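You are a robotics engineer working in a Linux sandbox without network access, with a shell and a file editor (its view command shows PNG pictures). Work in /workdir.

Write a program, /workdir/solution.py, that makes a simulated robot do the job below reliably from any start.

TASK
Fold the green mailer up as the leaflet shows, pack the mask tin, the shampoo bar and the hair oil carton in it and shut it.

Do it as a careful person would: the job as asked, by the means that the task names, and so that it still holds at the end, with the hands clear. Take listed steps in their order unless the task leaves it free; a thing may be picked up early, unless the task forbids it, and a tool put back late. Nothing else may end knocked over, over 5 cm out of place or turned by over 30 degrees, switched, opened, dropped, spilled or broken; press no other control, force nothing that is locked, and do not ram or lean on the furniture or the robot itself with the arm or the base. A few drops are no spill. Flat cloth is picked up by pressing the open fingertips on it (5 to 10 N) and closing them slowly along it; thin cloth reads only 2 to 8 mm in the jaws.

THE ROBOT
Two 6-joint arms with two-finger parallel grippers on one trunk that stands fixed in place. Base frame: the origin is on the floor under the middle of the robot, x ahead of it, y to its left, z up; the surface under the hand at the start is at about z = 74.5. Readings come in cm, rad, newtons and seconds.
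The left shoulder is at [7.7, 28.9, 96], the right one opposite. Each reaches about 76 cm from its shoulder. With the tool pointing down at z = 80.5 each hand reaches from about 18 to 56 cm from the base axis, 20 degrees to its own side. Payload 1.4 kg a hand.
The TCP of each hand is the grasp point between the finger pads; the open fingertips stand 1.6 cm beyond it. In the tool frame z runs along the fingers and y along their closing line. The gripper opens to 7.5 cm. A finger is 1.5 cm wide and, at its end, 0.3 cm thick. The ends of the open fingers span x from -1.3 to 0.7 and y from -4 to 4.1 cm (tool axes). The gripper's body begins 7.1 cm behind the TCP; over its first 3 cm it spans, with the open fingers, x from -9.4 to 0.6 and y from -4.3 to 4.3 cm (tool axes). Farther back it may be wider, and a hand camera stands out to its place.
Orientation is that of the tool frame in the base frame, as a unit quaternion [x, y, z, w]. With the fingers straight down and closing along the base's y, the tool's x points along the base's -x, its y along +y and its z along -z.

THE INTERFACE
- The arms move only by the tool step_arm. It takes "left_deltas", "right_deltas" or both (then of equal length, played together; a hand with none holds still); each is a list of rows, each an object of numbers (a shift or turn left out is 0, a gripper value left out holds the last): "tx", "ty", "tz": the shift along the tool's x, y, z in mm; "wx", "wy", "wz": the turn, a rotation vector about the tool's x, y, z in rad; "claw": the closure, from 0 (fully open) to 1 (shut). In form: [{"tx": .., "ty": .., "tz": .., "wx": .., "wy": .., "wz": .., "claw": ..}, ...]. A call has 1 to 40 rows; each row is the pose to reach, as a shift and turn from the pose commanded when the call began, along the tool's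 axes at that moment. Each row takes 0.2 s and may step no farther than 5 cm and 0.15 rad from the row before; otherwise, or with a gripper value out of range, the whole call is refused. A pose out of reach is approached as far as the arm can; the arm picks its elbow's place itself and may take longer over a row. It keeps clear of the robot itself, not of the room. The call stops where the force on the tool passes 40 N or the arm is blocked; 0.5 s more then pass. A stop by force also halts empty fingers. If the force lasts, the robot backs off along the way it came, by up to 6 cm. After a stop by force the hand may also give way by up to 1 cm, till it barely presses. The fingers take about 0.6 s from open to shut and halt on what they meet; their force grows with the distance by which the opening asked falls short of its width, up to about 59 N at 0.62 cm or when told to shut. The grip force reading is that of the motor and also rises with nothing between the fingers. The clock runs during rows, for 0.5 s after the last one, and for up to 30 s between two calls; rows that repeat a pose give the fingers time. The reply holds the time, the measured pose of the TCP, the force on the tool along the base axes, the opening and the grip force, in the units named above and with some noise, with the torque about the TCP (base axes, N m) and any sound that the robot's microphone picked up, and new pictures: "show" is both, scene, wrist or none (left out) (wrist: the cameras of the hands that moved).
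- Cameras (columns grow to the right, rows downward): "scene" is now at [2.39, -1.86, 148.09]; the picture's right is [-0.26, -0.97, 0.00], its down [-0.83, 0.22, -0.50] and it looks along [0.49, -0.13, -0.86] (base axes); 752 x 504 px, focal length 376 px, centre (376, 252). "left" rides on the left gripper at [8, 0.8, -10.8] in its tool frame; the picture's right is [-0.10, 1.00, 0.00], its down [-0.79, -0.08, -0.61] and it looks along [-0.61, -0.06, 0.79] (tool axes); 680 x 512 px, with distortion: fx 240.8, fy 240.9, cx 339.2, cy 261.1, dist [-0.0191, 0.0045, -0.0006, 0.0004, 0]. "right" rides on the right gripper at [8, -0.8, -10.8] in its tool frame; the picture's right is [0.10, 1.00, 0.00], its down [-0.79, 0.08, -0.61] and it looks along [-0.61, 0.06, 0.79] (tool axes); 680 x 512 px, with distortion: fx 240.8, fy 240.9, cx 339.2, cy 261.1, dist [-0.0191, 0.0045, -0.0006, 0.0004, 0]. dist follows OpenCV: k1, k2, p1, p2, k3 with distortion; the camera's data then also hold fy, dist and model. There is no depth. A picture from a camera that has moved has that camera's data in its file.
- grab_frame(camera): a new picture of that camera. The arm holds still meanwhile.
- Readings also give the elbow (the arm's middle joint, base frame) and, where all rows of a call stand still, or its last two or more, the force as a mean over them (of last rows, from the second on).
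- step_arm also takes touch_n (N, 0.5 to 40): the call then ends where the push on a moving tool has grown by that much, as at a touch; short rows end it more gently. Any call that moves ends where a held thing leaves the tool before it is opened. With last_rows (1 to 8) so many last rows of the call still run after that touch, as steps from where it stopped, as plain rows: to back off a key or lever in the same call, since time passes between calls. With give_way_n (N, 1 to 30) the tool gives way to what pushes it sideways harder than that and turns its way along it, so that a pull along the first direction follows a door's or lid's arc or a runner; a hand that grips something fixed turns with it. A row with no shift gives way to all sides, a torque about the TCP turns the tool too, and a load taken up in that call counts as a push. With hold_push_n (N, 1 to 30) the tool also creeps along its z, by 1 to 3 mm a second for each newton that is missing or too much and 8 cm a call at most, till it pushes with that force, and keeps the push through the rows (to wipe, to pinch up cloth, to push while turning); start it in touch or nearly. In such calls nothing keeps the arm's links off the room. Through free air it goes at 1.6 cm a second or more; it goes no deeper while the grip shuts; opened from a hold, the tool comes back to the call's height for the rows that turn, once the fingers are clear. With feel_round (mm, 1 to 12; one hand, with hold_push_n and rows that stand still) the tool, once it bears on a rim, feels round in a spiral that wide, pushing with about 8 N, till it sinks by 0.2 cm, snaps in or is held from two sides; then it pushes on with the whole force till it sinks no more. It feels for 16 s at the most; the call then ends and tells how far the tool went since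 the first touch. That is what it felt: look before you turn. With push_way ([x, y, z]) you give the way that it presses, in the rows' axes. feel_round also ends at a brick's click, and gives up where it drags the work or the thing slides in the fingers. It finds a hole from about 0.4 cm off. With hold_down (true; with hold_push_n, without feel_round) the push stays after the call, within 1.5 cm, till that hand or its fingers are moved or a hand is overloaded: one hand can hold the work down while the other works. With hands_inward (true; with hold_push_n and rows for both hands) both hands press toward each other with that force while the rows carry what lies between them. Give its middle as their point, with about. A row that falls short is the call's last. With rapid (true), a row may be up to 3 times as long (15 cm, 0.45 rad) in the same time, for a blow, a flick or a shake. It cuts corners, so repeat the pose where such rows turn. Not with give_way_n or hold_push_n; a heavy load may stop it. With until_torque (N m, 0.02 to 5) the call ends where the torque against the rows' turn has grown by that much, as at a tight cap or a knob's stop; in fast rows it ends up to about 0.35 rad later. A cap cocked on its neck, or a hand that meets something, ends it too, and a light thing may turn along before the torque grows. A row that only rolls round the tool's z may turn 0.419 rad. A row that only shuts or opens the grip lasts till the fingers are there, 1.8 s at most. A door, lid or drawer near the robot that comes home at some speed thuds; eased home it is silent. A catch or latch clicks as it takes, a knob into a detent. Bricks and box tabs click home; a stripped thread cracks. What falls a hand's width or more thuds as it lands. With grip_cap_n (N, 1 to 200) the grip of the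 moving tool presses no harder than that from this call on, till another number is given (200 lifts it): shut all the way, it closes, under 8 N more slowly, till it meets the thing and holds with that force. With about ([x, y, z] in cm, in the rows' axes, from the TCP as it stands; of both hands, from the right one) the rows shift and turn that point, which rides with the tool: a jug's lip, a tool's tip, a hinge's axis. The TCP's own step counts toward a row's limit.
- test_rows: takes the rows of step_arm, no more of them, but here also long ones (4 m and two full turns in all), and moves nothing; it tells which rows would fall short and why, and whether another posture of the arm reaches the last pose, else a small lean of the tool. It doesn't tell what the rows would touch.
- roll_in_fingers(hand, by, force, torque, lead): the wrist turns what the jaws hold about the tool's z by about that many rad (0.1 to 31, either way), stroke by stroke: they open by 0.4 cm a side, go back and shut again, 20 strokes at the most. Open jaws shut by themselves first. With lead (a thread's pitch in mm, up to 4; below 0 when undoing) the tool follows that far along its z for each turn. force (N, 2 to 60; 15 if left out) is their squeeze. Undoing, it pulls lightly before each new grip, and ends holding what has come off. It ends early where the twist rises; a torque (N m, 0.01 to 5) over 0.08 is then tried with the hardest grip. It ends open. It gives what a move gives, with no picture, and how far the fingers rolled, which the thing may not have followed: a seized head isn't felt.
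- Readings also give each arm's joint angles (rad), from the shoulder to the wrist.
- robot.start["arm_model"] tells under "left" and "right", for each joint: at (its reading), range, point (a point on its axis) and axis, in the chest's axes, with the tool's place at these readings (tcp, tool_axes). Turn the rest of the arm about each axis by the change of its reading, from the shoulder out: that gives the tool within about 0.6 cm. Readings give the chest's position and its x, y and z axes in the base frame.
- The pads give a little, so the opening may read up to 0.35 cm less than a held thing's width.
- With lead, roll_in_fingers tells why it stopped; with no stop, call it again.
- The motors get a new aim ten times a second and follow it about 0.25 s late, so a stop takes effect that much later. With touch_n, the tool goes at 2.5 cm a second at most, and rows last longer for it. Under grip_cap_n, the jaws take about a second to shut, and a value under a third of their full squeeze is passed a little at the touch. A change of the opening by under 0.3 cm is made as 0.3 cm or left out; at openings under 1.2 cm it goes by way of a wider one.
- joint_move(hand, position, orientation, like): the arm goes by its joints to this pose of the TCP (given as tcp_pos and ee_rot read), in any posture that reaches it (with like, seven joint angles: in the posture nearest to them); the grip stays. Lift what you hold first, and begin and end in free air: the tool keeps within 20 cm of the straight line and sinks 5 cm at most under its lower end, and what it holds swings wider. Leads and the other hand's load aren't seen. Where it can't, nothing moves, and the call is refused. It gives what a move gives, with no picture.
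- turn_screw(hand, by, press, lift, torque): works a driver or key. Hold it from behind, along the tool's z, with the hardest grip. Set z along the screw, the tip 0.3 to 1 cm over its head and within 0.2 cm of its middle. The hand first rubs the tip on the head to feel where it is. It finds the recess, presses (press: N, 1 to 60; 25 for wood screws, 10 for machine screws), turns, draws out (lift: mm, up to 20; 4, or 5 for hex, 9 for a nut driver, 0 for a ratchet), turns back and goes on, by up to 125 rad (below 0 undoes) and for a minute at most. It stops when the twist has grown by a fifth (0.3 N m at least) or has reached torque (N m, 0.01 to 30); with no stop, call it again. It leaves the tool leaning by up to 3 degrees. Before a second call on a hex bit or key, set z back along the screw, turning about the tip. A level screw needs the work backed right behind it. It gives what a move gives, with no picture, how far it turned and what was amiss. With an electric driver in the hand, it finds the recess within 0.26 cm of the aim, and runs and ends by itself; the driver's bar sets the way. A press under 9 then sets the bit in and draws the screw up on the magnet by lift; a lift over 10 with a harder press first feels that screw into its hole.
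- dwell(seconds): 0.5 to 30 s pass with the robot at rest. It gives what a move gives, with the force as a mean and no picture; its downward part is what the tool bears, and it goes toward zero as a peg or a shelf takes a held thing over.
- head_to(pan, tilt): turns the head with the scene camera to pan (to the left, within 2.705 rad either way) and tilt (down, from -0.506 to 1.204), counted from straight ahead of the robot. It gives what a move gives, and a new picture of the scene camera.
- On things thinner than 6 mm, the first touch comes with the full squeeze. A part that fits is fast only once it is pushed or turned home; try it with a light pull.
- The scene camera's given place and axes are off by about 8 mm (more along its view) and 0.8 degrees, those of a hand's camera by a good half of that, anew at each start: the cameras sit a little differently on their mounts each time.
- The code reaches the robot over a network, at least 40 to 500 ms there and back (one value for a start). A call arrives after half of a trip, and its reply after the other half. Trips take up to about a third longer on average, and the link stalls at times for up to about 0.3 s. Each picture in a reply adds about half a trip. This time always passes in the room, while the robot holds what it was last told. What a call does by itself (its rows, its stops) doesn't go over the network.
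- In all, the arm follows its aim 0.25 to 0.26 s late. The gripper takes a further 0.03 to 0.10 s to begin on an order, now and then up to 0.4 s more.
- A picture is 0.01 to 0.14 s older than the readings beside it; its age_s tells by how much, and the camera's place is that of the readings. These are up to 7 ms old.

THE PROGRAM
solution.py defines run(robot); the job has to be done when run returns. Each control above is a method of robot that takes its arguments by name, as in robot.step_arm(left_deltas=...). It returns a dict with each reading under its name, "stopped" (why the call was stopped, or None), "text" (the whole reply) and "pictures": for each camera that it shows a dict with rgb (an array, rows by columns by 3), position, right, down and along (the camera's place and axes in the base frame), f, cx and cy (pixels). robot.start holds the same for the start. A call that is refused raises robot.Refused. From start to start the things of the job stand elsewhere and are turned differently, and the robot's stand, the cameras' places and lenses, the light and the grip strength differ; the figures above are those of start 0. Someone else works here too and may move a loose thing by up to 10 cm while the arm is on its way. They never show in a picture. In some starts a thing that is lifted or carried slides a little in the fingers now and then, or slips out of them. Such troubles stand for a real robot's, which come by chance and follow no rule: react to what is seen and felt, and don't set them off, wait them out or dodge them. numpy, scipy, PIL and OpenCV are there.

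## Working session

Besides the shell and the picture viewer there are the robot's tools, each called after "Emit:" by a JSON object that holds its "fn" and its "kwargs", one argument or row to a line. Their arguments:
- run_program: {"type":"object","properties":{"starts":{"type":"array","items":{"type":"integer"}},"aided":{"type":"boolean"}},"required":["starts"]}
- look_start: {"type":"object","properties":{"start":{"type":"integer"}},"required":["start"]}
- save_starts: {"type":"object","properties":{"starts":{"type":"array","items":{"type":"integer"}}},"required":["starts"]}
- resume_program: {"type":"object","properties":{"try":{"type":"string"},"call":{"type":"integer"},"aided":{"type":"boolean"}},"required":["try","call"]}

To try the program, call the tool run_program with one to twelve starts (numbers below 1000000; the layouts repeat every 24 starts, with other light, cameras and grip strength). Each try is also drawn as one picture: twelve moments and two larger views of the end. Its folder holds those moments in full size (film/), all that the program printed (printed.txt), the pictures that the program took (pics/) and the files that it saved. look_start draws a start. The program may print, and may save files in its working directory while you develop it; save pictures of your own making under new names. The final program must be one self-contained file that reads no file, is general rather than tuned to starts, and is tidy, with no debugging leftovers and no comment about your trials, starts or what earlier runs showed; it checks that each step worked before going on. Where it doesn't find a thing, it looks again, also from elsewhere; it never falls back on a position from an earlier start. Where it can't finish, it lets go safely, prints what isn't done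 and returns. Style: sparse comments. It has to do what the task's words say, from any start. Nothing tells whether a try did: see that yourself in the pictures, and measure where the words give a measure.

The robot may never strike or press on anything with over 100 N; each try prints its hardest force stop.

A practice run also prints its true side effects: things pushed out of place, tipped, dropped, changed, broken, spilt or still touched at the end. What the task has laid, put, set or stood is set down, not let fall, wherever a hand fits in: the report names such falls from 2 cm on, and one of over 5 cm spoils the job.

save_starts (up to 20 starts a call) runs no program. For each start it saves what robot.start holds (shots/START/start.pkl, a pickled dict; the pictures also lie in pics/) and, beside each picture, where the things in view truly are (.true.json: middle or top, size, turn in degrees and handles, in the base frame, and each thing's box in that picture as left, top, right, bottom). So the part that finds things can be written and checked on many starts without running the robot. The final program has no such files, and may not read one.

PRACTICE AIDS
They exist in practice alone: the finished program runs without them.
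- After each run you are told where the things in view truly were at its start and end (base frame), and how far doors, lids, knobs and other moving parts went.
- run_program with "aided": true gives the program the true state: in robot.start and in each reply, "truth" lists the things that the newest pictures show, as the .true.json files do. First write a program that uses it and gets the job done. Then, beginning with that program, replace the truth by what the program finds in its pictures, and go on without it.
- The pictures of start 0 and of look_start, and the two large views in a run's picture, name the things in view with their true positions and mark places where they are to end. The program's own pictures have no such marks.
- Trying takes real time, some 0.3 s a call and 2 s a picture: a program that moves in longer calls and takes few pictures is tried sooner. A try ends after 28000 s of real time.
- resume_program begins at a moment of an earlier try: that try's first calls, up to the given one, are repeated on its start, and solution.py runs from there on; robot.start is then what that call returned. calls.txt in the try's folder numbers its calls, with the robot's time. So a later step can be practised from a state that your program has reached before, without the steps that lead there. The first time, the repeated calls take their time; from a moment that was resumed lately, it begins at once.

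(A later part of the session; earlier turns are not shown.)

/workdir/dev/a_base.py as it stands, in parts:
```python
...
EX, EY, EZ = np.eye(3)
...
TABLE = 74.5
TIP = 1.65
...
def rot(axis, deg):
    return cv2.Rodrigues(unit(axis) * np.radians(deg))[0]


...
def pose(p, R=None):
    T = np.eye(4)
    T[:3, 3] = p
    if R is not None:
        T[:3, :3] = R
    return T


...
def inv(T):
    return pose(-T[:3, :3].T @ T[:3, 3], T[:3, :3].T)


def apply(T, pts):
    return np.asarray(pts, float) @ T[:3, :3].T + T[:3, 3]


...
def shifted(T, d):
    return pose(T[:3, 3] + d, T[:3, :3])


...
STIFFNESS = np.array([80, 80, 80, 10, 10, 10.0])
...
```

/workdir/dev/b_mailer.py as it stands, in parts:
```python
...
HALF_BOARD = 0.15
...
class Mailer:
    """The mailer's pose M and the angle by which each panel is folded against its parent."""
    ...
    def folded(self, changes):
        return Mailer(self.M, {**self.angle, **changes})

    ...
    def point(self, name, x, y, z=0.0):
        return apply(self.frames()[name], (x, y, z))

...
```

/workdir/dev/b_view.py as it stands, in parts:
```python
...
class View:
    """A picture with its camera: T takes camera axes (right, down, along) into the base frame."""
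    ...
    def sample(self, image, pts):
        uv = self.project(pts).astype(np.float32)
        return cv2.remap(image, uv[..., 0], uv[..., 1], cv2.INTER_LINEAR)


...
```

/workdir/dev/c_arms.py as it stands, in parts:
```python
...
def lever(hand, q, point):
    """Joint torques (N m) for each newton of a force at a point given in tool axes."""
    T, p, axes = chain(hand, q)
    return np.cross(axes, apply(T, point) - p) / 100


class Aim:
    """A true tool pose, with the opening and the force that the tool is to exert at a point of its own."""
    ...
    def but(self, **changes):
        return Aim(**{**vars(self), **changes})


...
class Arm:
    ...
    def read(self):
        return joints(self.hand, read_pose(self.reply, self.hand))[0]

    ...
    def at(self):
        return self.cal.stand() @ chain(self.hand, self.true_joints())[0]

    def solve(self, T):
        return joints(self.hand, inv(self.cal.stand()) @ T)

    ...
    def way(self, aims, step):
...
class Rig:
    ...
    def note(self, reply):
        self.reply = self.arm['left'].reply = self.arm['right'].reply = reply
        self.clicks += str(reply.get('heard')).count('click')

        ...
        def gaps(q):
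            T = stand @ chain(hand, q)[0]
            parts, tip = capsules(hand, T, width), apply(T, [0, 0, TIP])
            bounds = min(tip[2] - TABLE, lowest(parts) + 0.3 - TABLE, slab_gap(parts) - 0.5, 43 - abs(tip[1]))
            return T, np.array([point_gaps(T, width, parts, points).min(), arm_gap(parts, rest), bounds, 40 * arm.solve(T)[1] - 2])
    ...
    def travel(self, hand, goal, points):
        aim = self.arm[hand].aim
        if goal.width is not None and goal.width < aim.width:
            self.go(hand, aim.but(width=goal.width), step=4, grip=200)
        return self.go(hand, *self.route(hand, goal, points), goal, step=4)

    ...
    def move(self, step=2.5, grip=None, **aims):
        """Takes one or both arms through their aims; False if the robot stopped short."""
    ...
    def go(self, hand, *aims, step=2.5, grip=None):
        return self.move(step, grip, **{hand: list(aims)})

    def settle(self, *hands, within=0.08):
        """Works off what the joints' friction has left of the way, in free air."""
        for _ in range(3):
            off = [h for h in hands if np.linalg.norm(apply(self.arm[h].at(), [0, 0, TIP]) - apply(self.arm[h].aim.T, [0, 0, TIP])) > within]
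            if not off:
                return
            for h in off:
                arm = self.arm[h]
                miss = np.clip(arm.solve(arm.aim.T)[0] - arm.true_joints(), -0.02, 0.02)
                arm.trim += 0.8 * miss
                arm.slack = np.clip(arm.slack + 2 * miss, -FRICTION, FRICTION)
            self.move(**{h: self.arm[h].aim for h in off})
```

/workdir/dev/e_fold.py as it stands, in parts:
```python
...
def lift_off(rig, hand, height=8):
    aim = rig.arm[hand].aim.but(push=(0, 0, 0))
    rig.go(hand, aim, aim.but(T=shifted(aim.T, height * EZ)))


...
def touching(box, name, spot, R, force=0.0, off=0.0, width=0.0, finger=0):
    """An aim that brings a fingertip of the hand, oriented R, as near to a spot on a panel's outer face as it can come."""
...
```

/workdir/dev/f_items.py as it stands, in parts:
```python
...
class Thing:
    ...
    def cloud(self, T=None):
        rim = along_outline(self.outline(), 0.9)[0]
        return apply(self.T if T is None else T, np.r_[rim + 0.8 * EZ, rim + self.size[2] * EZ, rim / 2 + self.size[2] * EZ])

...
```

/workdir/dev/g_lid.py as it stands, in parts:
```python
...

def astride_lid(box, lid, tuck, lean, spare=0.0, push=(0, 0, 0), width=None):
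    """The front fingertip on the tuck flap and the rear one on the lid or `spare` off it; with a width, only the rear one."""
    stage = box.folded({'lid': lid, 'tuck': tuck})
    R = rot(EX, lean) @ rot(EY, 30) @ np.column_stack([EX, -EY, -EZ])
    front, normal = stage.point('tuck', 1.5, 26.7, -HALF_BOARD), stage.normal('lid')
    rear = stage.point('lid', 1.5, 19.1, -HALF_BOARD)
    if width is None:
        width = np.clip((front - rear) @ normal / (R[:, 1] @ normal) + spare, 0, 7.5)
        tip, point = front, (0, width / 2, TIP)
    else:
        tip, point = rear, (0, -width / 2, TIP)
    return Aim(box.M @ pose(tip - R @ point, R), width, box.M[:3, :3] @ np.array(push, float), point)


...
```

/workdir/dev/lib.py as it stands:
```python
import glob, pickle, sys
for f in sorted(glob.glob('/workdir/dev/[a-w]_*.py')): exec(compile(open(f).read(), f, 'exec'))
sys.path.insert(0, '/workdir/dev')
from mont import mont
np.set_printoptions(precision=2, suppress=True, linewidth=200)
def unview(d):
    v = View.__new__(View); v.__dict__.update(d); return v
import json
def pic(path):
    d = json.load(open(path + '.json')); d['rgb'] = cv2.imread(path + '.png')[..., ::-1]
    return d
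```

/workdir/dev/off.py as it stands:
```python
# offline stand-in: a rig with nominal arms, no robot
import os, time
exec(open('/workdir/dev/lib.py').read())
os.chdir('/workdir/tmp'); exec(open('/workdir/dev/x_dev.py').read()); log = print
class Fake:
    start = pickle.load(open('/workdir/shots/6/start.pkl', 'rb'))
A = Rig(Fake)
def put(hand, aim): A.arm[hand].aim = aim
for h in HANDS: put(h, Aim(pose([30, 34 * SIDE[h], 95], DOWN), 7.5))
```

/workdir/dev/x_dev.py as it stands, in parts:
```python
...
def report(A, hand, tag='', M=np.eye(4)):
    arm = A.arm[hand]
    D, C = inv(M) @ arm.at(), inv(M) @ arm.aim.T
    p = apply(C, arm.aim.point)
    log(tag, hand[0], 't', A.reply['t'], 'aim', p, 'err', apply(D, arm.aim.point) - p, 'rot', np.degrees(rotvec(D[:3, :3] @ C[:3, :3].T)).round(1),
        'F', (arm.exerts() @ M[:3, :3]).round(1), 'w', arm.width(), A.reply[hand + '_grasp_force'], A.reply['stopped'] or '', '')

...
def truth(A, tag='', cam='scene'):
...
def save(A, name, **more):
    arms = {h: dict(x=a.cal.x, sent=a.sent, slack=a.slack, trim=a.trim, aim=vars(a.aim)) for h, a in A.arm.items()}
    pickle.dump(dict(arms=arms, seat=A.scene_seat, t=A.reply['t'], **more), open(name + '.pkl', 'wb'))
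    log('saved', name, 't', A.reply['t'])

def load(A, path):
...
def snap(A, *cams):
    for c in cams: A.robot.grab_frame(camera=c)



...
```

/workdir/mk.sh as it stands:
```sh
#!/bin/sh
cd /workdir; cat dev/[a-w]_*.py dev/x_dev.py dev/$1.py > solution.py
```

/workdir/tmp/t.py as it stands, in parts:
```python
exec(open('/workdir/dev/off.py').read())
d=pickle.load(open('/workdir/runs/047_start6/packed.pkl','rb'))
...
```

```bash
cd /workdir; ./lg l
```

```text
(-0.1, 56.8) r t 969.0 aim [ 1.5   2.85 19.5 ] err [-0.11 -0.2  -0.4 ] rot [-0.  -1.1 -0. ] F [ 0.1 -0.2  0.3] w 5.09 0.1  
     (43.4, -0.6, 74.6, -93.0, 0) BW=90 FW=89 LLW=94 RLW=97 TF=63 lid=3
(4.9, 75) r t 971.4 aim [ 1.5   1.25 18.09] err [ 0.    0.42 -0.64] rot [ 0.7 -1.  -0.7] F [ 0.7 -0.2 -2.7] w 5.4 0.1  
     BW=90 FW=89 LLW=94 RLW=97 TF=89 lid=6
(30, 85) r t 974.4 aim [ 1.5  -3.13 14.44] err [-0.12  0.59 -0.07] rot [ 1.8 -0.7 -0.6] F [ 0.6  0.2 -2.2] w 5.09 0.2  
     BW=91 FW=89 LLW=94 RLW=97 TF=96 lid=30
(45, 92) r t 976.6 aim [ 1.5  -4.63 11.51] err [ 0.26  0.11 -0.38] rot [ 0.5 -1.4 -0.8] F [ 0.1  0.8 -1.4] w 5.09 0.2  
     (44.2, -0.7, 74.6, -91.0, 0) BW=91 FW=89 LLW=94 RLW=97 TF=90 lid=47
(52, 105) r t 978.8 aim [ 1.5  -4.46  9.75] err [ 0.4  -0.77 -0.47] rot [-1.1 -1.7  0.1] F [-0.8  0.7 -3.2] w 4.56 2.0  
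     BW=91 FW=89 LLW=94 RLW=97 TF=82 lid=60
(56, 116) r t 981.1 aim [ 1.5  -3.97  8.82] err [ 0.52 -1.03 -0.63] rot [-2. -2.  0.] F [-1.4  1.8 -4.7] w 4.29 1.2  
     (44.7, -0.7, 74.6, -90.0, 0) BW=91 FW=90 LLW=94 RLW=97 TF=76 lid=68
(68, 116) r t 983.1 aim [ 1.5  -4.28  6.75] err [ 0.64 -1.04 -1.16] rot [-2.  -2.4  0.4] F [-0.3  0.3 -1.7] w 4.6 0.9  
     (44.9, -0.7, 74.6, -90.0, 0) BW=91 FW=90 LLW=94 RLW=97 TF=66 lid=82
(70, 0) r t 986.5 aim [ 1.5  -0.88  8.99] err [ 0.75 -0.42 -1.2 ] rot [-0.8 -2.4 -0.6] F [ 0.1 -1.3 -0.5] w 4.9 0.7  
     (44.9, -0.8, 74.6, -89.0, 0) BW=91 FW=90 LLW=94 RLW=97 TF=57 lid=82
(73, 0) r t 988.9 aim [ 1.5  -1.01  8.63] err [ 0.81  0.09 -1.13] rot [ 0.1 -2.4 -0.6] F [-0.2 -1.2 -0.4] w 6.23 0.1  
     BW=91 FW=90 LLW=94 RLW=97 TF=56 lid=84
(90, 0) r t 991.1 aim [ 1.5  -1.4   6.56] err [0.77 0.35 0.43] rot [ 0.2 -2.2 -1.3] F [-2.7  0.6 -9.2] w 6.19 0.1  
     BW=91 FW=91 LLW=94 RLW=97 TF=43 lid=87
(90, 0) r t 993.5 aim [ 1.5  -1.4   6.56] err [0.76 0.41 0.43] rot [ 1.1 -1.8 -1.4] F [ -1.3  -0.4 -13.7] w 6.19 0.2  
     BW=91 FW=91 LLW=94 RLW=97 TF=39 lid=87
     (44.9, -0.7, 74.6, -90.0, 0) BW=91 FW=91 LLW=94 RLW=97 TF=46 lid=54
     (44.9, -0.7, 74.6, -90.0, 0) BW=91 FW=91 LLW=94 RLW=97 TF=46 lid=54
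430 1030.2 s grab_frame
```

```bash
cd /workdir; python3 - <<'EOF'
from PIL import Image
import glob
d=sorted(glob.glob('runs/*/'))[-1]
wr=sorted(glob.glob(d+'pics/*_right.png'))[-11:]
W=Image.new('RGB',(3*440,2*380))
for i,k in enumerate((2,3,4,5,6,9)):
    W.paste(Image.open(wr[k]).crop((120,40,560,420)),((i%3)*440,(i//3)*380))
W.save('tmp/m.png')
EOF
```

```text
(no output)
```

View /workdir/tmp/m.png

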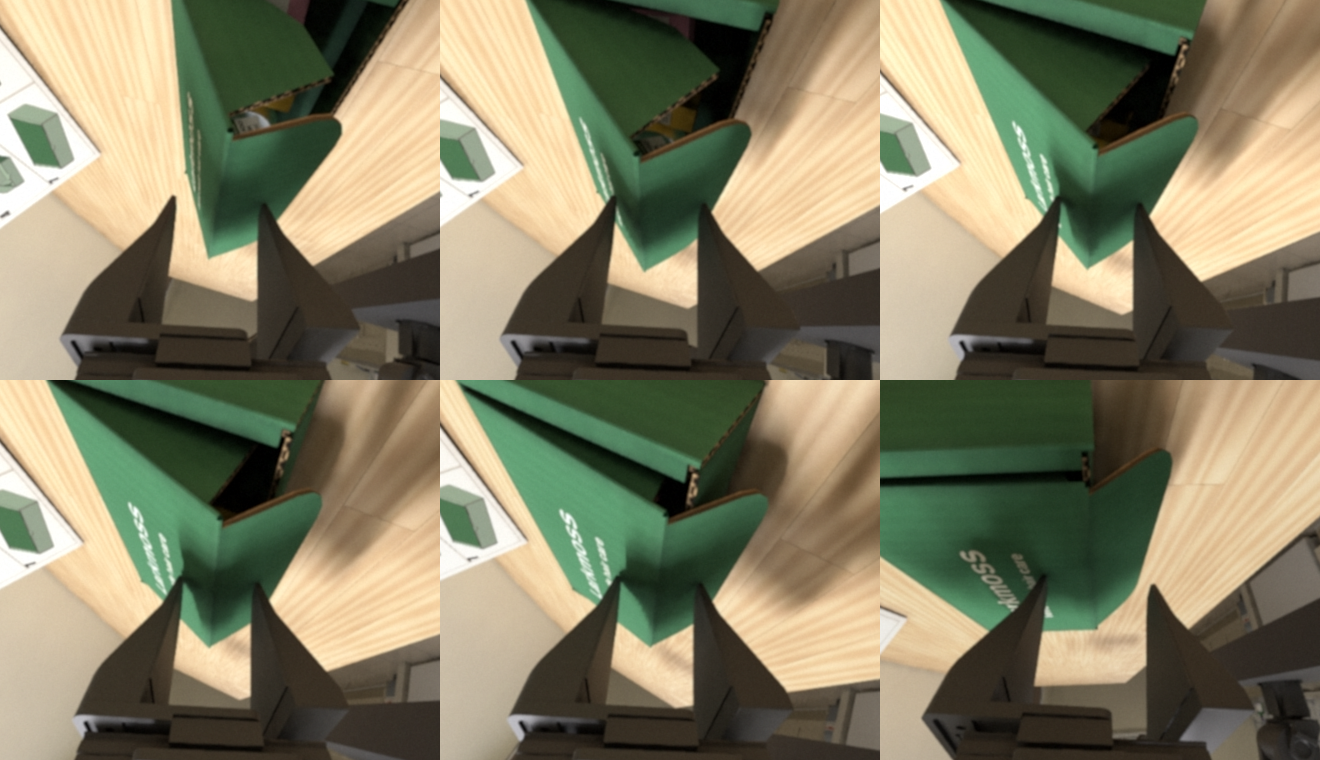

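```bash
cd /workdir
python3 - <<'EOF'
p='dev/g_lid.py'; s=open(p).read()
s=s[:s.index('def astride_lid')]
s+='''def tuck_finger(box, lid, tuck, push=(0, 0, 0), off=0.0):
    R = rot(EX, np.clip(lid + tuck - 115, 14, 52)) @ rot(EY, 35) @ np.column_stack([EX, -EY, -EZ])
    return touching(box.folded({'lid': lid, 'tuck': tuck}), 'tuck', (1, 27.2), R, off=off).but(push=box.M[:3, :3] @ push)


def lid_finger(box, lid, force=0.0, off=0.0):
    R = rot(EX, np.interp(lid, [35, 60], [-6, 0])) @ rot(EY, -48) @ np.column_stack([-EX, EY, -EZ])
    return touching(box.folded({'lid': lid}), 'lid', (-0.5, 16.6), R, force, off)


def close_lid(rig, box):
    """The right hand draws the lid down by its tuck flap and steers that in, while the left one presses the lid."""
    lid, tuck = box.angle['lid'], box.angle['tuck']
    rig.travel('right', tuck_finger(box, lid, tuck, off=1.8), box.cloud())
    for stage in ((lid, tuck, (0, 0, -0.5)), (lid + 4, 85, (0, 0, -3)), (lid + 10, 100, (0, 0.5, -4)), (36, 98, (0, 1, -3))):
        rig.go('right', tuck_finger(box, *stage), step=0.8)
        report(rig, 'right', stage[:2], box.M); truth(rig, '')
    rig.travel('left', lid_finger(box, 36, off=1.5), box.folded({'lid': 36, 'tuck': 98}).cloud())
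    rig.go('left', lid_finger(box, 36), step=0.8)
    for lid, tuck, force, push in ((40, 112, 2, (0, 3.5, -3)), (48, 118, 4, (0, 4.5, -2)), (57, 118, 5, (0, 4.5, -1)), (68, 114, 5, (0, 4, -1))):
        rig.move(0.6, left=lid_finger(box, lid, force), right=tuck_finger(box, lid, tuck, push))
        report(rig, 'right', (lid, tuck), box.M); report(rig, 'left', '', box.M); truth(rig, ''); snap(rig, 'right')
    last = tuck_finger(box, 66, 100)
    rig.go('right', last, last.but(T=shifted(last.T, -5 * last.T[:3, 2])), step=1)
    truth(rig, 'free')
    for lid, force in ((80, 7), (90, 10), (90, 16)):
        rig.go('left', lid_finger(box, lid, force), step=0.6)
        report(rig, 'left', lid, box.M); truth(rig, ''); snap(rig, 'right')
    rig.note(rig.robot.dwell(seconds=6))
    lift_off(rig, 'left', 8)
    return box.folded({'lid': 90, 'tuck': 90})
'''
open(p,'w').write(s)
EOF
cat > tmp/w1.py <<'EOF'
exec(open('/workdir/dev/off.py').read())
d = pickle.load(open('/workdir/runs/052_start6/tuck.pkl','rb'))
box = Mailer(d['M'], d['angle'])
for l,t in ((0,57),(10,100),(36,98),(40,112),(48,118),(57,118),(68,114)):
    b=box.folded({'lid':l,'tuck':t})
    R=tuck_finger(box,l,t); put('right',R)
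    if l>30:
        L=lid_finger(box,l); put('left',L); print('   L', gaps(A,'left',L,b), apply(inv(box.M)@L.T,[0,0,TIP]))
    print(l,t,gaps(A,'right',R,b), apply(inv(box.M)@R.T,[0,0,TIP]), 'tip', b.point('tuck',0,28.7)[1:])
EOF
python3 tmp/w1.py
```

```text
0 57 room 0.83 slab 26.7 low 19.8 arm 24.3 | tuck=0.3 lid=2.4 wing+=7.8 [ 1.    2.54 19.97] tip [ 1.07 20.47]
10 100 room 1.03 slab 23.5 low 15.9 arm 23.8 | tuck=0.4 lid=3.1 wing+=6.0 [ 1.   -0.2  16.07] tip [-1.49 15.2 ]
   L room 0.74 slab 23.9 low 10.1 arm 4.4 | lid=0.2 tuck=0.7 wing-=1.9 [-0.5   3.43 10.36]
36 98 room 1.03 slab 18.1 low 12.4 arm 4.4 | tuck=0.4 lid=2.3 front=3.6 [ 1.   -3.98 12.6 ] tip [-4.8  11.28]
   L room 0.75 slab 24.1 low 9.9 arm 5.8 | lid=0.2 tuck=0.9 wing-=2.0 [-0.5   3.12 10.16]
40 112 room 0.74 slab 14.1 low 11.0 arm 5.8 | tuck=0.4 lid=2.3 front=4.0 [ 1.   -3.6  11.21] tip [-3.97  9.7 ]
   L room 0.76 slab 24.4 low 9.5 arm 5.6 | lid=0.2 tuck=1.2 wing-=2.4 [-0.5   2.61  9.76]
48 118 room 0.56 slab 7.6 low 9.4 arm 5.6 | tuck=0.4 lid=2.3 front=3.0 [ 1.   -3.77  9.69] tip [-3.77  8.13]
   L room 0.78 slab 24.2 low 9.0 arm 5.6 | lid=0.2 tuck=1.7 wing-=2.8 [-0.5   2.1   9.22]
57 118 room 0.54 slab 5.7 low 7.8 arm 5.6 | tuck=0.5 front=1.7 lid=1.9 [ 1.   -4.19  8.16] tip [-3.94  6.62]
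   L room 0.79 slab 24.0 low 8.2 arm 5.9 | lid=0.3 tuck=2.5 back=3.3 [-0.5   1.62  8.48]
68 114 room 0.52 slab 3.9 low 5.9 arm 5.9 | front=0.1 tuck=0.4 lid=1.6 [ 1.   -4.66  6.24] tip [-4.23  4.75]
```

```bash
cd /workdir; sed -i "s/np.clip(lid + tuck - 115, 14, 52)/np.clip(lid + tuck - 115, 14, 45)/; s/'tuck', (1, 27.2), R, off=off)/'tuck', (1, np.interp(lid, [55, 68], [27.2, 25.9])), R, off=off)/" dev/g_lid.py; ./mk.sh e1; ./dry
```

```text
dry ok 40.5
```

Emit:
{"fn": "resume_program", "kwargs": {
  "try": "052_start6",
  "call": 390,
  "aided": true
}}

```text
start 6: the program ran to its end; ended at 1046 s after 42 calls; force stops 0; side effects: none; picture: runs/054_start6/film.png
truly, at the start (base frame, cm): green mailer middle [44.0, -8.5, 74.6], turned -1.0 degrees; mask tin middle [52.8, -29.9, 75.7], turned -41.0 degrees; green mailer inside top [44.0, -8.1, 74.8], turned -1.0 degrees; shampoo bar middle [34.7, 27.6, 75.5], turned -108.0 degrees; hair oil carton middle [59.1, 24.8, 75.6], turned -104.0 degrees; green mailer left lid wing middle [33.1, 9.1, 74.6], turned to 0.0 degrees (shut 90.0, open 0.0); green mailer left back ear middle [32.0, 0.3, 74.6], turned to 0.0 degrees (shut 90.0, open 0.0); green mailer tuck flap middle [44.2, 17.2, 74.6], turned to -0.0 degrees (shut 90.0, open 0.0); green mailer lid middle [44.1, 9.0, 74.6], turned to -0.0 degrees (shut 90.0, open 0.0); green mailer left front ear middle [31.9, -17.0, 74.6], turned to -0.0 degrees (shut 90.0, open 0.0); green mailer left outer wall middle [31.0, -8.4, 74.6], turned to -0.0 degrees (shut 90.0, open 0.0); green mailer left wall top middle [27.5, -8.3, 74.6], turned to 0.0 degrees (shut 90.0, open 0.0); green mailer left inner wall middle [24.0, -8.3, 74.6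], turned to 0.0 degrees (shut 90.0, open 0.0); green mailer back wall middle [44.0, 0.3, 74.6], turned to -0.0 degrees (shut 90.0, open 0.0); green mailer front wall middle [43.9, -17.3, 74.6], turned to 0.0 degrees (shut 90.0, open 0.0); green mailer right lid wing middle [55.1, 8.9, 74.6], turned to 0.0 degrees (shut 90.0, open 0.0)
truly, at the end (base frame, cm): green mailer middle [45.6, -0.8, 74.6], turned -84.0 degrees; mask tin middle [44.9, 4.2, 76.0], turned -55.0 degrees; green mailer inside top [46.0, -0.8, 74.8], turned -84.0 degrees; shampoo bar middle [46.7, -5.8, 75.8], turned -80.0 degrees; hair oil carton middle [45.7, -0.7, 75.9], turned -86.0 degrees; green mailer tuck flap middle [39.3, -1.4, 86.7], turned to 45.3 degrees (shut 90.0, open 0.0); green mailer lid middle [46.6, -0.7, 84.1], turned to 54.1 degrees (shut 90.0, open 0.0); green mailer left lid wing middle [44.4, 7.7, 82.2], turned to 94.0 degrees (shut 90.0, open 0.0); green mailer left wall top middle [44.7, 8.7, 81.0], turned to 86.6 degrees (shut 90.0, open 0.0); green mailer right lid wing middle [46.0, -9.2, 82.2], turned to 96.9 degrees (shut 90.0, open 0.0); green mailer front wall middle [40.0, -1.3, 77.8], turned to 90.9 degrees (shut 90.0, open 0.0); green mailer back wall middle [51.1, -0.3, 77.8], turned to 91.2 degrees (shut 90.0, open 0.0); green mailer left inner wall middle [44.7, 8.3, 77.9], turned to 92.7 degrees (shut 90.0, open 0.0); green mailer right wall top middle [46.5, -10.3, 81.0], turned to 88.8 degrees (shut 90.0, open 0.0); green mailer left outer wall middle [44.6, 9.0, 77.8], turned to 89.6 degrees (shut 90.0, open 0.0); green mailer right inner wall middle [46.4, -9.9, 77.9], turned to 90.5 degrees (shut 90.0, open 0.0)
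truly, parts that move: green mailer left lid wing turns from 90 (shut) to 0 (open) degrees: 0 at the start, 0 to 94.2 on the way, 94 at the end; green mailer left back ear turns from 90 (shut) to 0 (open) degrees: 0 at the start, 0 to 89.5 on the way, 89.5 at the end; green mailer tuck flap turns from 90 (shut) to 0 (open) degrees: -0 at the start, -0 to 90.2 on the way, 45.3 at the end; green mailer lid turns from 90 (shut) to 0 (open) degrees: -0 at the start, -0.1 to 86.9 on the way, 54.1 at the end; green mailer left front ear turns from 90 (shut) to 0 (open) degrees: -0 at the start, -0 to -0 on the way, -0 at the end; green mailer left outer wall turns from 90 (shut) to 0 (open) degrees: -0 at the start, -0 to 89.6 on the way, 89.6 at the end; green mailer left wall top turns from 90 (shut) to 0 (open) degrees: 0 at the start, 0 to 86.6 on the way, 86.6 at the end; green mailer left inner wall turns from 90 (shut) to 0 (open) degrees: 0 at the start, 0 to 92.7 on the way, 92.7 at the end
```

```bash
cd /workdir; ./lg l
```

```text
(-0.1, 56.8) r t 969.0 aim [ 1.    2.57 19.99] err [-0.    0.03 -0.29] rot [ 0.4 -1.1 -0. ] F [-0.1 -0.5  0.4] w 0.0 41.0  
     (43.4, -0.6, 74.6, -93.0, 0) BW=90 FW=89 LLW=94 RLW=97 TF=58 lid=2
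(3.9, 85) r t 971.3 aim [ 1.    0.86 17.78] err [ 0.03  0.36 -0.05] rot [ 1.5 -1.  -0.6] F [ 0.3 -1.4 -1.4] w 0.0 40.5  
     BW=91 FW=89 LLW=94 RLW=97 TF=74 lid=11
(9.9, 100) r t 973.0 aim [ 1.   -0.19 16.08] err [0.02 0.79 0.7 ] rot [ 2.5 -0.3 -0.7] F [-0.4 -0.4 -4.4] w 0.0 40.6  
     BW=91 FW=89 LLW=94 RLW=97 TF=90 lid=15
(36, 98) r t 975.3 aim [ 1.   -3.98 12.6 ] err [ 0.43 -0.03 -0.54] rot [-0.2 -1.5 -0.6] F [-0.1  0.3 -1.7] w 0.0 40.3  
     (44.4, -0.8, 74.6, -91.0, 0) BW=91 FW=89 LLW=94 RLW=97 TF=75 lid=52
(40, 112) r t 989.2 aim [ 1.   -3.6  11.21] err [ 1.05  0.05 -0.97] rot [-0.2 -2.4 -1.2] F [-0.1  1.4 -1. ] w 0.0 41.1  
 l t 989.2 aim [-0.5   3.12 10.16] err [ 0.17 -0.87 -0.38] rot [-1.9  0.3 -0.6] F [-0.4 -0.5 -0.7] w 0.0 39.5  
     (45.6, -1.0, 74.6, -86.0, 0) BW=91 FW=90 LLW=94 RLW=97 TF=69 lid=62
(48, 118) r t 991.7 aim [ 1.   -3.77  9.69] err [ 1.47  0.76 -0.55] rot [ 0.8 -2.8 -2.9] F [-1.5  2.4 -1.3] w 0.0 40.9  
 l t 991.7 aim [-0.5   2.61  9.76] err [ 0.09 -1.75 -0.73] rot [-3.8  0.8 -0.5] F [-0.8 -1.  -1.6] w 0.0 39.3  
     (45.9, -1.0, 74.6, -85.0, 0) BW=91 FW=90 LLW=94 RLW=97 TF=58 lid=73
(57, 118) r t 993.6 aim [ 1.   -4.17  8.36] err [1.   1.61 0.66] rot [ 3.  -1.1 -3.4] F [-0.9  0.7 -0.4] w 0.0 40.5  
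 l t 993.6 aim [-0.5   2.1   9.22] err [-0.12 -2.34 -1.39] rot [-5.4  1.9 -0.5] F [-0.6 -0.5 -1.9] w 0.0 39.2  
     (45.6, -0.8, 74.6, -84.0, 0) BW=91 FW=90 LLW=94 RLW=97 TF=56 lid=83
(68, 114) r t 995.6 aim [ 1.   -4.68  7.54] err [1.04 1.45 0.6 ] rot [ 2.8 -1.2 -3.2] F [-1.3  1.2 -1.1] w 0.0 40.6  
 l t 995.6 aim [-0.5   1.62  8.48] err [-0.21 -2.19 -1.03] rot [-4.9  1.7 -0.4] F [ 0.1  0.2 -3.2] w 0.0 39.2  
     BW=91 FW=90 LLW=94 RLW=97 TF=50 lid=86
    free BW=91 FW=90 LLW=94 RLW=97 TF=50 lid=86
80 l t 1000.5 aim [-0.5   1.26  7.57] err [ 0.28 -0.97 -0.36] rot [-2.3  0.6 -0.3] F [-0.4 -0.1 -6.3] w 0.0 39.3  
     BW=91 FW=90 LLW=94 RLW=97 TF=48 lid=86
90 l t 1002.7 aim [-0.5   1.1   6.77] err [0.64 0.04 0.4 ] rot [ 0.5 -0.4 -0.2] F [-0.7  0.5 -9.8] w 0.0 39.3  
     BW=91 FW=90 LLW=94 RLW=97 TF=46 lid=86
90 l t 1005.5 aim [-0.5   1.1   6.77] err [0.55 0.19 0.28] rot [ 1.2 -0.2 -0.3] F [ -0.8   0.4 -15.5] w 0.0 39.3  
     BW=91 FW=91 LLW=94 RLW=97 TF=44 lid=87
     (45.6, -0.8, 74.6, -84.0, 0) BW=91 FW=91 LLW=94 RLW=97 TF=45 lid=54
     (45.6, -0.8, 74.6, -84.0, 0) BW=91 FW=91 LLW=94 RLW=97 TF=45 lid=54
432 1045.6 s grab_frame
```

```bash
cd /workdir
python3 - <<'EOF'
p='dev/c_arms.py'; s=open(p).read()
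s=s.replace('''    def settle(self, *hands''','''    def follow(self, hand, *aims, step=0.7, limit=5):
        """Goes through the aims in short calls, each of which pushes harder by what the last one fell short."""
        arm, extra = self.arm[hand], np.zeros(3)
        for aim in arm.way(aims, step):
            if not self.go(hand, aim.but(push=aim.push + extra)):
                return False
            J = lever(hand, arm.read(), aim.point)
            short = (apply(aim.T, aim.point) - apply(arm.at(), aim.point)) / 100
            extra = np.clip(extra + 0.5 * np.linalg.solve(J.T @ (J / STIFFNESS[:, None]), short), -limit, limit)
            if FOLLOW: FOLLOW[0](hand)
        return True

    def settle(self, *hands''')
open(p,'w').write(s)
p='dev/g_lid.py'; s=open(p).read()
s=s[:s.index('def tuck_finger')]
s+='''def astride_lid(box, lid, tuck, lean, push, spare=0.0, width=None):
    """The front fingertip on the tuck flap and the rear one on the lid or `spare` off it; with a width, only the rear one."""
    stage = box.folded({'lid': lid, 'tuck': tuck})
    R = rot(EX, lean) @ rot(EY, 32) @ np.column_stack([EX, -EY, -EZ])
    corner, normal = np.array([0.5, 0, TIP]), stage.normal('lid')
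    front, rear = stage.point('tuck', 0.5, 26.9, -HALF_BOARD), stage.point('lid', 0.5, 19.3, -HALF_BOARD)
    if width is None:
        width = np.clip((front - rear) @ normal / (R[:, 1] @ normal) + spare, 0, 7.5)
        tip, point = front, corner + width / 2 * EY
    else:
        tip, point = rear, corner - width / 2 * EY
    return Aim(box.M @ pose(tip - R @ point, R), width, (0, 0, -push), corner)


def close_lid(rig, box):
    """Takes lid and tuck flap between the fingers, lowers them until the flap is behind the front wall, and presses the lid home."""
    hand, lid, tuck = 'right', box.angle['lid'], box.angle['tuck']
    first = astride_lid(box, lid, tuck, 10, 0, 1.5)
    rig.travel(hand, first.but(T=shifted(first.T, 2 * EZ)), box.cloud())
    rig.go(hand, first, step=1)
    FOLLOW.append(lambda hand: (report(rig, hand, '', box.M), truth(rig, '')))
    rig.follow(hand, *[astride_lid(box, *stage) for stage in (
        (lid + 3, 80, 8, 2.5, 0.8), (lid + 6, 100, 6, 4.5, 0.2), (12, 122, 8, 5), (35, 122, 18, 3.5), (55, 122, 30, 3), (67, 120, 36, 3))], step=1.2)
    snap(rig, hand)
    rig.follow(hand, astride_lid(box, 70, 0, 10, 3, width=4.4), astride_lid(box, 73, 0, -5, 3, width=6.2), step=2.5)
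    snap(rig, hand)
    for force in (5, 12):
        rig.go(hand, astride_lid(box, 90, 0, -5, force, width=6.2), step=0.6)
        FOLLOW[0](hand)
    rig.note(rig.robot.dwell(seconds=6))
    lift_off(rig, hand, 10)
    return box.folded({'lid': 90, 'tuck': 90})
'''
open(p,'w').write(s)
p='dev/x_dev.py'; s=open(p).read()
s+="\nFOLLOW = []\n"
open(p,'w').write(s)
EOF
./mk.sh e1; ./dry
```

```text
dry ok 34.399999999999984
```

Emit:
{"fn": "resume_program", "kwargs": {
  "try": "052_start6",
  "call": 390,
  "aided": true
}}

```text
start 6: the program ran to its end; ended at 1043 s after 60 calls; force stops 0; side effects: none; picture: runs/055_start6/film.png
truly, at the start (base frame, cm): green mailer middle [44.0, -8.5, 74.6], turned -1.0 degrees; mask tin middle [52.8, -29.9, 75.7], turned -41.0 degrees; green mailer inside top [44.0, -8.1, 74.8], turned -1.0 degrees; shampoo bar middle [34.7, 27.6, 75.5], turned -108.0 degrees; hair oil carton middle [59.1, 24.8, 75.6], turned -104.0 degrees; green mailer left lid wing middle [33.1, 9.1, 74.6], turned to 0.0 degrees (shut 90.0, open 0.0); green mailer left back ear middle [32.0, 0.3, 74.6], turned to 0.0 degrees (shut 90.0, open 0.0); green mailer tuck flap middle [44.2, 17.2, 74.6], turned to -0.0 degrees (shut 90.0, open 0.0); green mailer lid middle [44.1, 9.0, 74.6], turned to -0.0 degrees (shut 90.0, open 0.0); green mailer left front ear middle [31.9, -17.0, 74.6], turned to -0.0 degrees (shut 90.0, open 0.0); green mailer left outer wall middle [31.0, -8.4, 74.6], turned to -0.0 degrees (shut 90.0, open 0.0); green mailer left wall top middle [27.5, -8.3, 74.6], turned to 0.0 degrees (shut 90.0, open 0.0); green mailer left inner wall middle [24.0, -8.3, 74.6], turned to 0.0 degrees (shut 90.0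, open 0.0); green mailer back wall middle [44.0, 0.3, 74.6], turned to -0.0 degrees (shut 90.0, open 0.0); green mailer front wall middle [43.9, -17.3, 74.6], turned to 0.0 degrees (shut 90.0, open 0.0); green mailer right lid wing middle [55.1, 8.9, 74.6], turned to 0.0 degrees (shut 90.0, open 0.0)
truly, at the end (base frame, cm): green mailer middle [42.8, -0.5, 74.6], turned -94.0 degrees; mask tin middle [43.1, 4.4, 76.0], turned -65.0 degrees; green mailer inside top [43.2, -0.5, 74.8], turned -94.0 degrees; shampoo bar middle [43.3, -5.6, 75.8], turned -89.0 degrees; hair oil carton middle [43.1, -0.4, 75.9], turned -96.0 degrees; green mailer left wall top middle [43.5, 9.0, 81.0], turned to 86.6 degrees (shut 90.0, open 0.0); green mailer left outer wall middle [43.6, 9.4, 77.8], turned to 89.6 degrees (shut 90.0, open 0.0); green mailer right wall top middle [42.1, -9.9, 81.0], turned to 88.8 degrees (shut 90.0, open 0.0); green mailer left inner wall middle [43.5, 8.7, 77.9], turned to 92.7 degrees (shut 90.0, open 0.0); green mailer left lid wing middle [43.6, 8.1, 78.4], turned to 94.1 degrees (shut 90.0, open 0.0); green mailer right outer wall middle [42.1, -10.3, 77.8], turned to 89.6 degrees (shut 90.0, open 0.0); green mailer right inner wall middle [42.2, -9.6, 77.9], turned to 90.5 degrees (shut 90.0, open 0.0); green mailer right lid wing middle [42.3, -8.9, 78.4], turned to 95.5 degrees (shut 90.0, open 0.0); green mailer front wall middle [37.2, 0.0, 77.8], turned to 89.4 degrees (shut 90.0, open 0.0); green mailer tuck flap middle [37.5, -0.1, 77.7], turned to 88.2 degrees (shut 90.0, open 0.0); green mailer lid middle [42.9, -0.5, 80.7], turned to 91.4 degrees (shut 90.0, open 0.0)
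truly, parts that move: green mailer left lid wing turns from 90 (shut) to 0 (open) degrees: 0 at the start, 0 to 94.2 on the way, 94.1 at the end; green mailer left back ear turns from 90 (shut) to 0 (open) degrees: 0 at the start, 0 to 89.5 on the way, 89.5 at the end; green mailer tuck flap turns from 90 (shut) to 0 (open) degrees: -0 at the start, -0 to 130.5 on the way, 88.2 at the end; green mailer lid turns from 90 (shut) to 0 (open) degrees: -0 at the start, -0.1 to 91.4 on the way, 91.4 at the end; green mailer left front ear turns from 90 (shut) to 0 (open) degrees: -0 at the start, -0 to -0 on the way, -0 at the end; green mailer left outer wall turns from 90 (shut) to 0 (open) degrees: -0 at the start, -0 to 89.6 on the way, 89.6 at the end; green mailer left wall top turns from 90 (shut) to 0 (open) degrees: 0 at the start, 0 to 86.6 on the way, 86.6 at the end; green mailer left inner wall turns from 90 (shut) to 0 (open) degrees: 0 at the start, 0 to 92.7 on the way, 92.7 at the end
```

```bash
cd /workdir; ./lg l | sed 's/rot \[[^]]*\]//; s/[LR]LW=[0-9]* //g; s/[BF]W=[0-9]* //g' | paste - - | tr -s ' '
```

```text
 r t 968.8 aim [ 0.5 4.69 19.46] err [ 0.04 0.15 -0.1 ] F [-0.2 -0.6 -0.1] w 4.98 0.1 	 (43.4, -0.6, 74.6, -93.0, 0) TF=61 lid=4
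 r t 970.0 aim [ 0.5 4.25 18.87] err [-0.07 -0.16 -0.3 ] F [-0.3 -0.2 -1. ] w 4.98 0.1 	 TF=71 lid=6
 r t 971.3 aim [ 0.5 3.81 18.28] err [-0.06 -0.16 -0.2 ] F [-0.1 -0. -1.9] w 4.98 0.0 	 TF=76 lid=7
 r t 973.0 aim [ 0.5 3.55 17.7 ] err [ 0.03 -0.18 -0.06] F [-0.1 0.2 -2.7] w 4.67 0.1 	 TF=82 lid=8
 r t 974.3 aim [ 0.5 3.28 17.12] err [ 0.05 -0.31 -0.09] F [ 0.3 -0. -2.3] w 4.41 0.0 	 TF=90 lid=9
 r t 975.5 aim [ 0.5 3.01 16.53] err [ 0.13 -0.22 -0.01] F [-0.2 0.6 -4.2] w 4.41 0.1 	 TF=96 lid=11
 r t 977.2 aim [ 0.5 2.7 15.6] err [ 0.07 -0.22 -0.04] F [-0.1 0.7 -4.5] w 3.99 0.6 	 TF=112 lid=13
 r t 979.0 aim [ 0.5 2.39 14.66] err [ 0.1 -0.2 -0.32] F [ 0.6 -0.1 -2.6] w 3.61 0.8 	 TF=126 lid=10
 r t 980.2 aim [ 0.5 1.47 13.88] err [0.14 0.58 0.1 ] F [-0.1 -0.3 -3.3] w 3.61 1.2 	 TF=130 lid=12
 r t 981.4 aim [ 0.5 0.55 13.11] err [0.24 0.97 0.53] F [-0.6 -1.1 -3.3] w 3.65 1.5 	 TF=130 lid=17
 r t 982.6 aim [ 0.5 -0.37 12.34] err [0.18 0.99 0.64] F [-1.2 -1.5 -3.5] w 3.65 2.9 	 TF=130 lid=24
 r t 984.4 aim [ 0.5 -0.85 11.46] err [0.05 0.25 0.17] F [-1.3 -1. -3.8] w 3.72 2.2 	 TF=128 lid=37
 r t 985.7 aim [ 0.5 -1.34 10.59] err [-0.06 -0.46 -0.14] F [-1.6 -0.2 -4.4] w 3.76 3.3 	 TF=123 lid=49
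 r t 987.4 aim [ 0.5 -1.83 9.72] err [-0.07 -0.48 -0.18] F [-0.9 -0.2 -3.6] w 4.03 2.9 	 (43.3, -0.6, 74.6, -93.0, 0) TF=120 lid=55
 r t 988.7 aim [ 0.5 -2.04 8.85] err [ 0.11 -0.39 -0.21] F [-1.9 1.7 -5.2] w 4.03 3.2 	 (43.4, -0.6, 74.6, -93.0, 0) TF=118 lid=63
 r t 990.4 aim [ 0.5 -2.26 7.99] err [-0.09 -0.42 -0.55] F [-1.4 1.2 -3.8] w 4.1 2.8 	 (43.7, -0.6, 74.6, -93.0, 0) TF=114 lid=72
 r t 992.5 aim [ 0.5 -2.49 8.13] err [ 0.02 -0.22 -0.61] F [-0.7 -0.2 -2.3] w 4.22 2.6 	 TF=109 lid=72
 r t 993.7 aim [ 0.5 -2.73 8.29] err [ 0.02 0.06 -0.13] F [-0.5 -0.8 -2.1] w 4.22 2.9 	 TF=108 lid=68
 r t 995.7 aim [ 0.5 -2.98 8.47] err [ 0.24 -0.04 -0.09] F [-0.5 -0.8 -1.9] w 4.48 0.6 	 TF=104 lid=68
 r t 997.1 aim [ 0.5 -3.24 8.67] err [ 0.22 0.17 -0.06] F [-0.5 -1.2 -1.7] w 4.48 0.9 	 TF=104 lid=68
 r t 998.9 aim [ 0.5 -3.59 8.76] err [ 0.17 0.18 -0.14] F [ 0.1 -2. 0.2] w 4.98 0.4 	 (43.6, -0.6, 74.6, -93.0, 0) TF=104 lid=69
 r t 1000.1 aim [ 0.5 -3.94 8.86] err [ 0.31 0.2 -0.09] F [-0.4 -1.7 -0.8] w 5.59 0.4 	 (43.3, -0.6, 74.6, -94.0, 0) TF=103 lid=70
 r t 1001.9 aim [ 0.5 -4.29 8.97] err [-0. -0.36 -0.05] F [-0.2 -1.4 -0.2] w 6.19 0.4 	 (42.8, -0.5, 74.6, -94.0, 0) TF=103 lid=71
 r t 1004.6 aim [ 0.5 -4.69 6.83] err [ 0.13 -0.32 -0.36] F [ 0.3 -0.1 -3.2] w 6.19 0.1 	 TF=88 lid=91
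 r t 1006.8 aim [ 0.5 -4.69 6.83] err [ 0.14 -0.22 -0.38] F [ 0.6 -0.5 -9.6] w 6.16 0.2 	 TF=88 lid=91
 (42.8, -0.5, 74.6, -94.0, 0) TF=88 lid=91	 (42.8, -0.5, 74.6, -94.0, 0) TF=88
450 1043.0 s grab_frame	
```

```bash
cd /workdir; ls runs/055_start6/film | tail -1; cp dev/g_lid.py tmp/g_lid_055.py
```

```text
11_1043s.png
```

View /workdir/runs/055_start6/film.png

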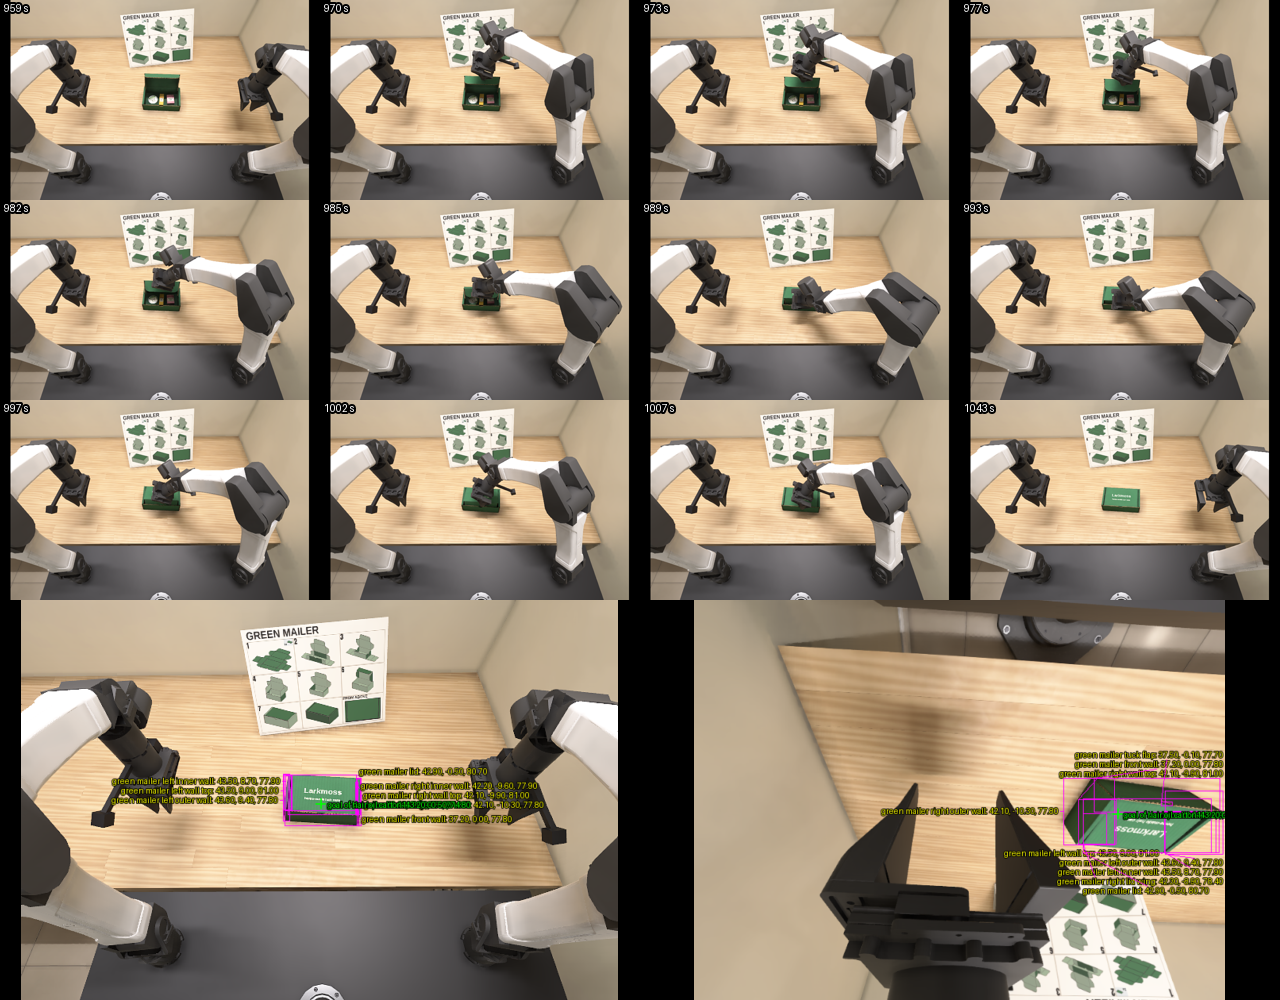

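```bash
cd /workdir; cat > tmp/top.py <<'EOF'
exec(open('/workdir/dev/off.py').read())
import json
tiles=[]
for n in range(24):
    st=pickle.load(open(f'/workdir/shots/{n}/start.pkl','rb'))
    v=View(st['pictures']['scene'])
    ys,xs=np.meshgrid(np.arange(65,-65,-0.42),np.arange(100,10,-0.42))
    im=v.sample(v.rgb,np.stack([xs,ys,np.full_like(xs,TABLE)],-1)).copy()
    for x in (20,40,60,80): cv2.line(im,(0,int((100-x)/0.42)),(6,int((100-x)/0.42)),(255,0,0))
    for y in (-40,0,40): cv2.line(im,(int((65-y)/0.42),0),(int((65-y)/0.42),8),(255,0,0))
    cv2.putText(im,str(n),(3,205),0,0.6,(0,0,255),2)
    tiles.append(im)
    import glob
    T=json.load(open(glob.glob(f'/workdir/shots/{n}/pics/*scene*.true.json')[0]))
    T=T if isinstance(T,list) else T.get('things',T)
    print(n,*[f"{t['name'].split()[-1][:4]} {t['centre'][0]:.0f},{t['centre'][1]:.0f},{t['yaw']:.0f}" for t in sorted(T,key=lambda t:t['name']) if t['name'] in ('green mailer','mask tin','shampoo bar','hair oil carton') or 'mailer' not in t['name']],sep=' | ')
cv2.imwrite('/workdir/tmp/m.png',np.vstack([np.hstack(tiles[i:i+6]) for i in range(0,24,6)])[...,::-1])
EOF
python3 tmp/top.py
```

```text
0 | mail 48,-8,-40 | cart 67,26,138 | tin 39,-44,-125 | bar 42,24,-8
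1 | mail 47,3,42 | cart 55,26,-73 | tin 47,-21,101 | bar 33,40,-21
2 | mail 41,1,-97 | cart 68,26,74 | tin 43,-31,51 | bar 55,24,-137
3 | mail 42,6,-83 | cart 41,36,131 | tin 48,-31,18 | bar 56,26,-172
4 | mail 43,-0,-104 | cart 62,18,-42 | tin 45,-34,-46 | bar 49,30,-90
5 | mail 50,-1,62 | cart 40,31,40 | tin 37,-29,46 | bar 55,29,-99
6 | mail 44,-8,-1 | cart 59,25,-104 | tin 53,-30,-41 | bar 35,28,-108
7 | mail 50,-4,113 | cart 34,22,160 | tin 42,-31,-110 | bar 62,19,-100
8 | mail 54,-7,72 | cart 48,19,-76 | tin 47,-46,126 | bar 56,29,-74
9 | mail 49,-10,-141 | cart 48,28,104 | tin 34,-40,163 | bar 44,18,42
10 | mail 49,3,-45 | cart 38,32,8 | tin 46,-25,92 | bar 46,30,6
11 | mail 47,-21,-40 | cart 61,16,-109 | tin 59,-45,49 | bar 32,24,74
12 | mail 40,-7,-137 | cart 43,28,-85 | tin 38,-36,110 | bar 30,17,12
13 | mail 39,-7,-90 | cart 60,11,95 | tin 38,-43,57 | bar 56,18,-15
14 | mail 36,-9,-83 | cart 47,17,153 | tin 54,-31,-11 | bar 38,22,-149
15 | mail 48,4,-62 | cart 69,34,67 | tin 47,-21,-39 | bar 49,32,123
16 | mail 36,-7,-26 | cart 53,37,-48 | tin 26,-23,-88 | bar 36,32,129
17 | mail 36,5,-114 | cart 31,34,-137 | tin 34,-28,-47 | bar 44,34,55
18 | mail 37,1,-93 | cart 57,24,123 | tin 44,-33,-174 | bar 27,31,-121
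19 | mail 46,-1,-76 | cart 76,15,178 | tin 65,-28,84 | bar 36,26,105
20 | mail 45,-9,-178 | cart 36,29,93 | tin 46,-49,-178 | bar 53,22,30
21 | mail 39,7,-94 | cart 58,24,82 | tin 52,-26,-134 | bar 52,30,41
22 | mail 46,-5,-76 | cart 54,18,-41 | tin 59,-43,-19 | bar 42,27,74
23 | mail 45,4,-54 | cart 49,37,-15 | tin 31,-29,175 | bar 41,36,9
```

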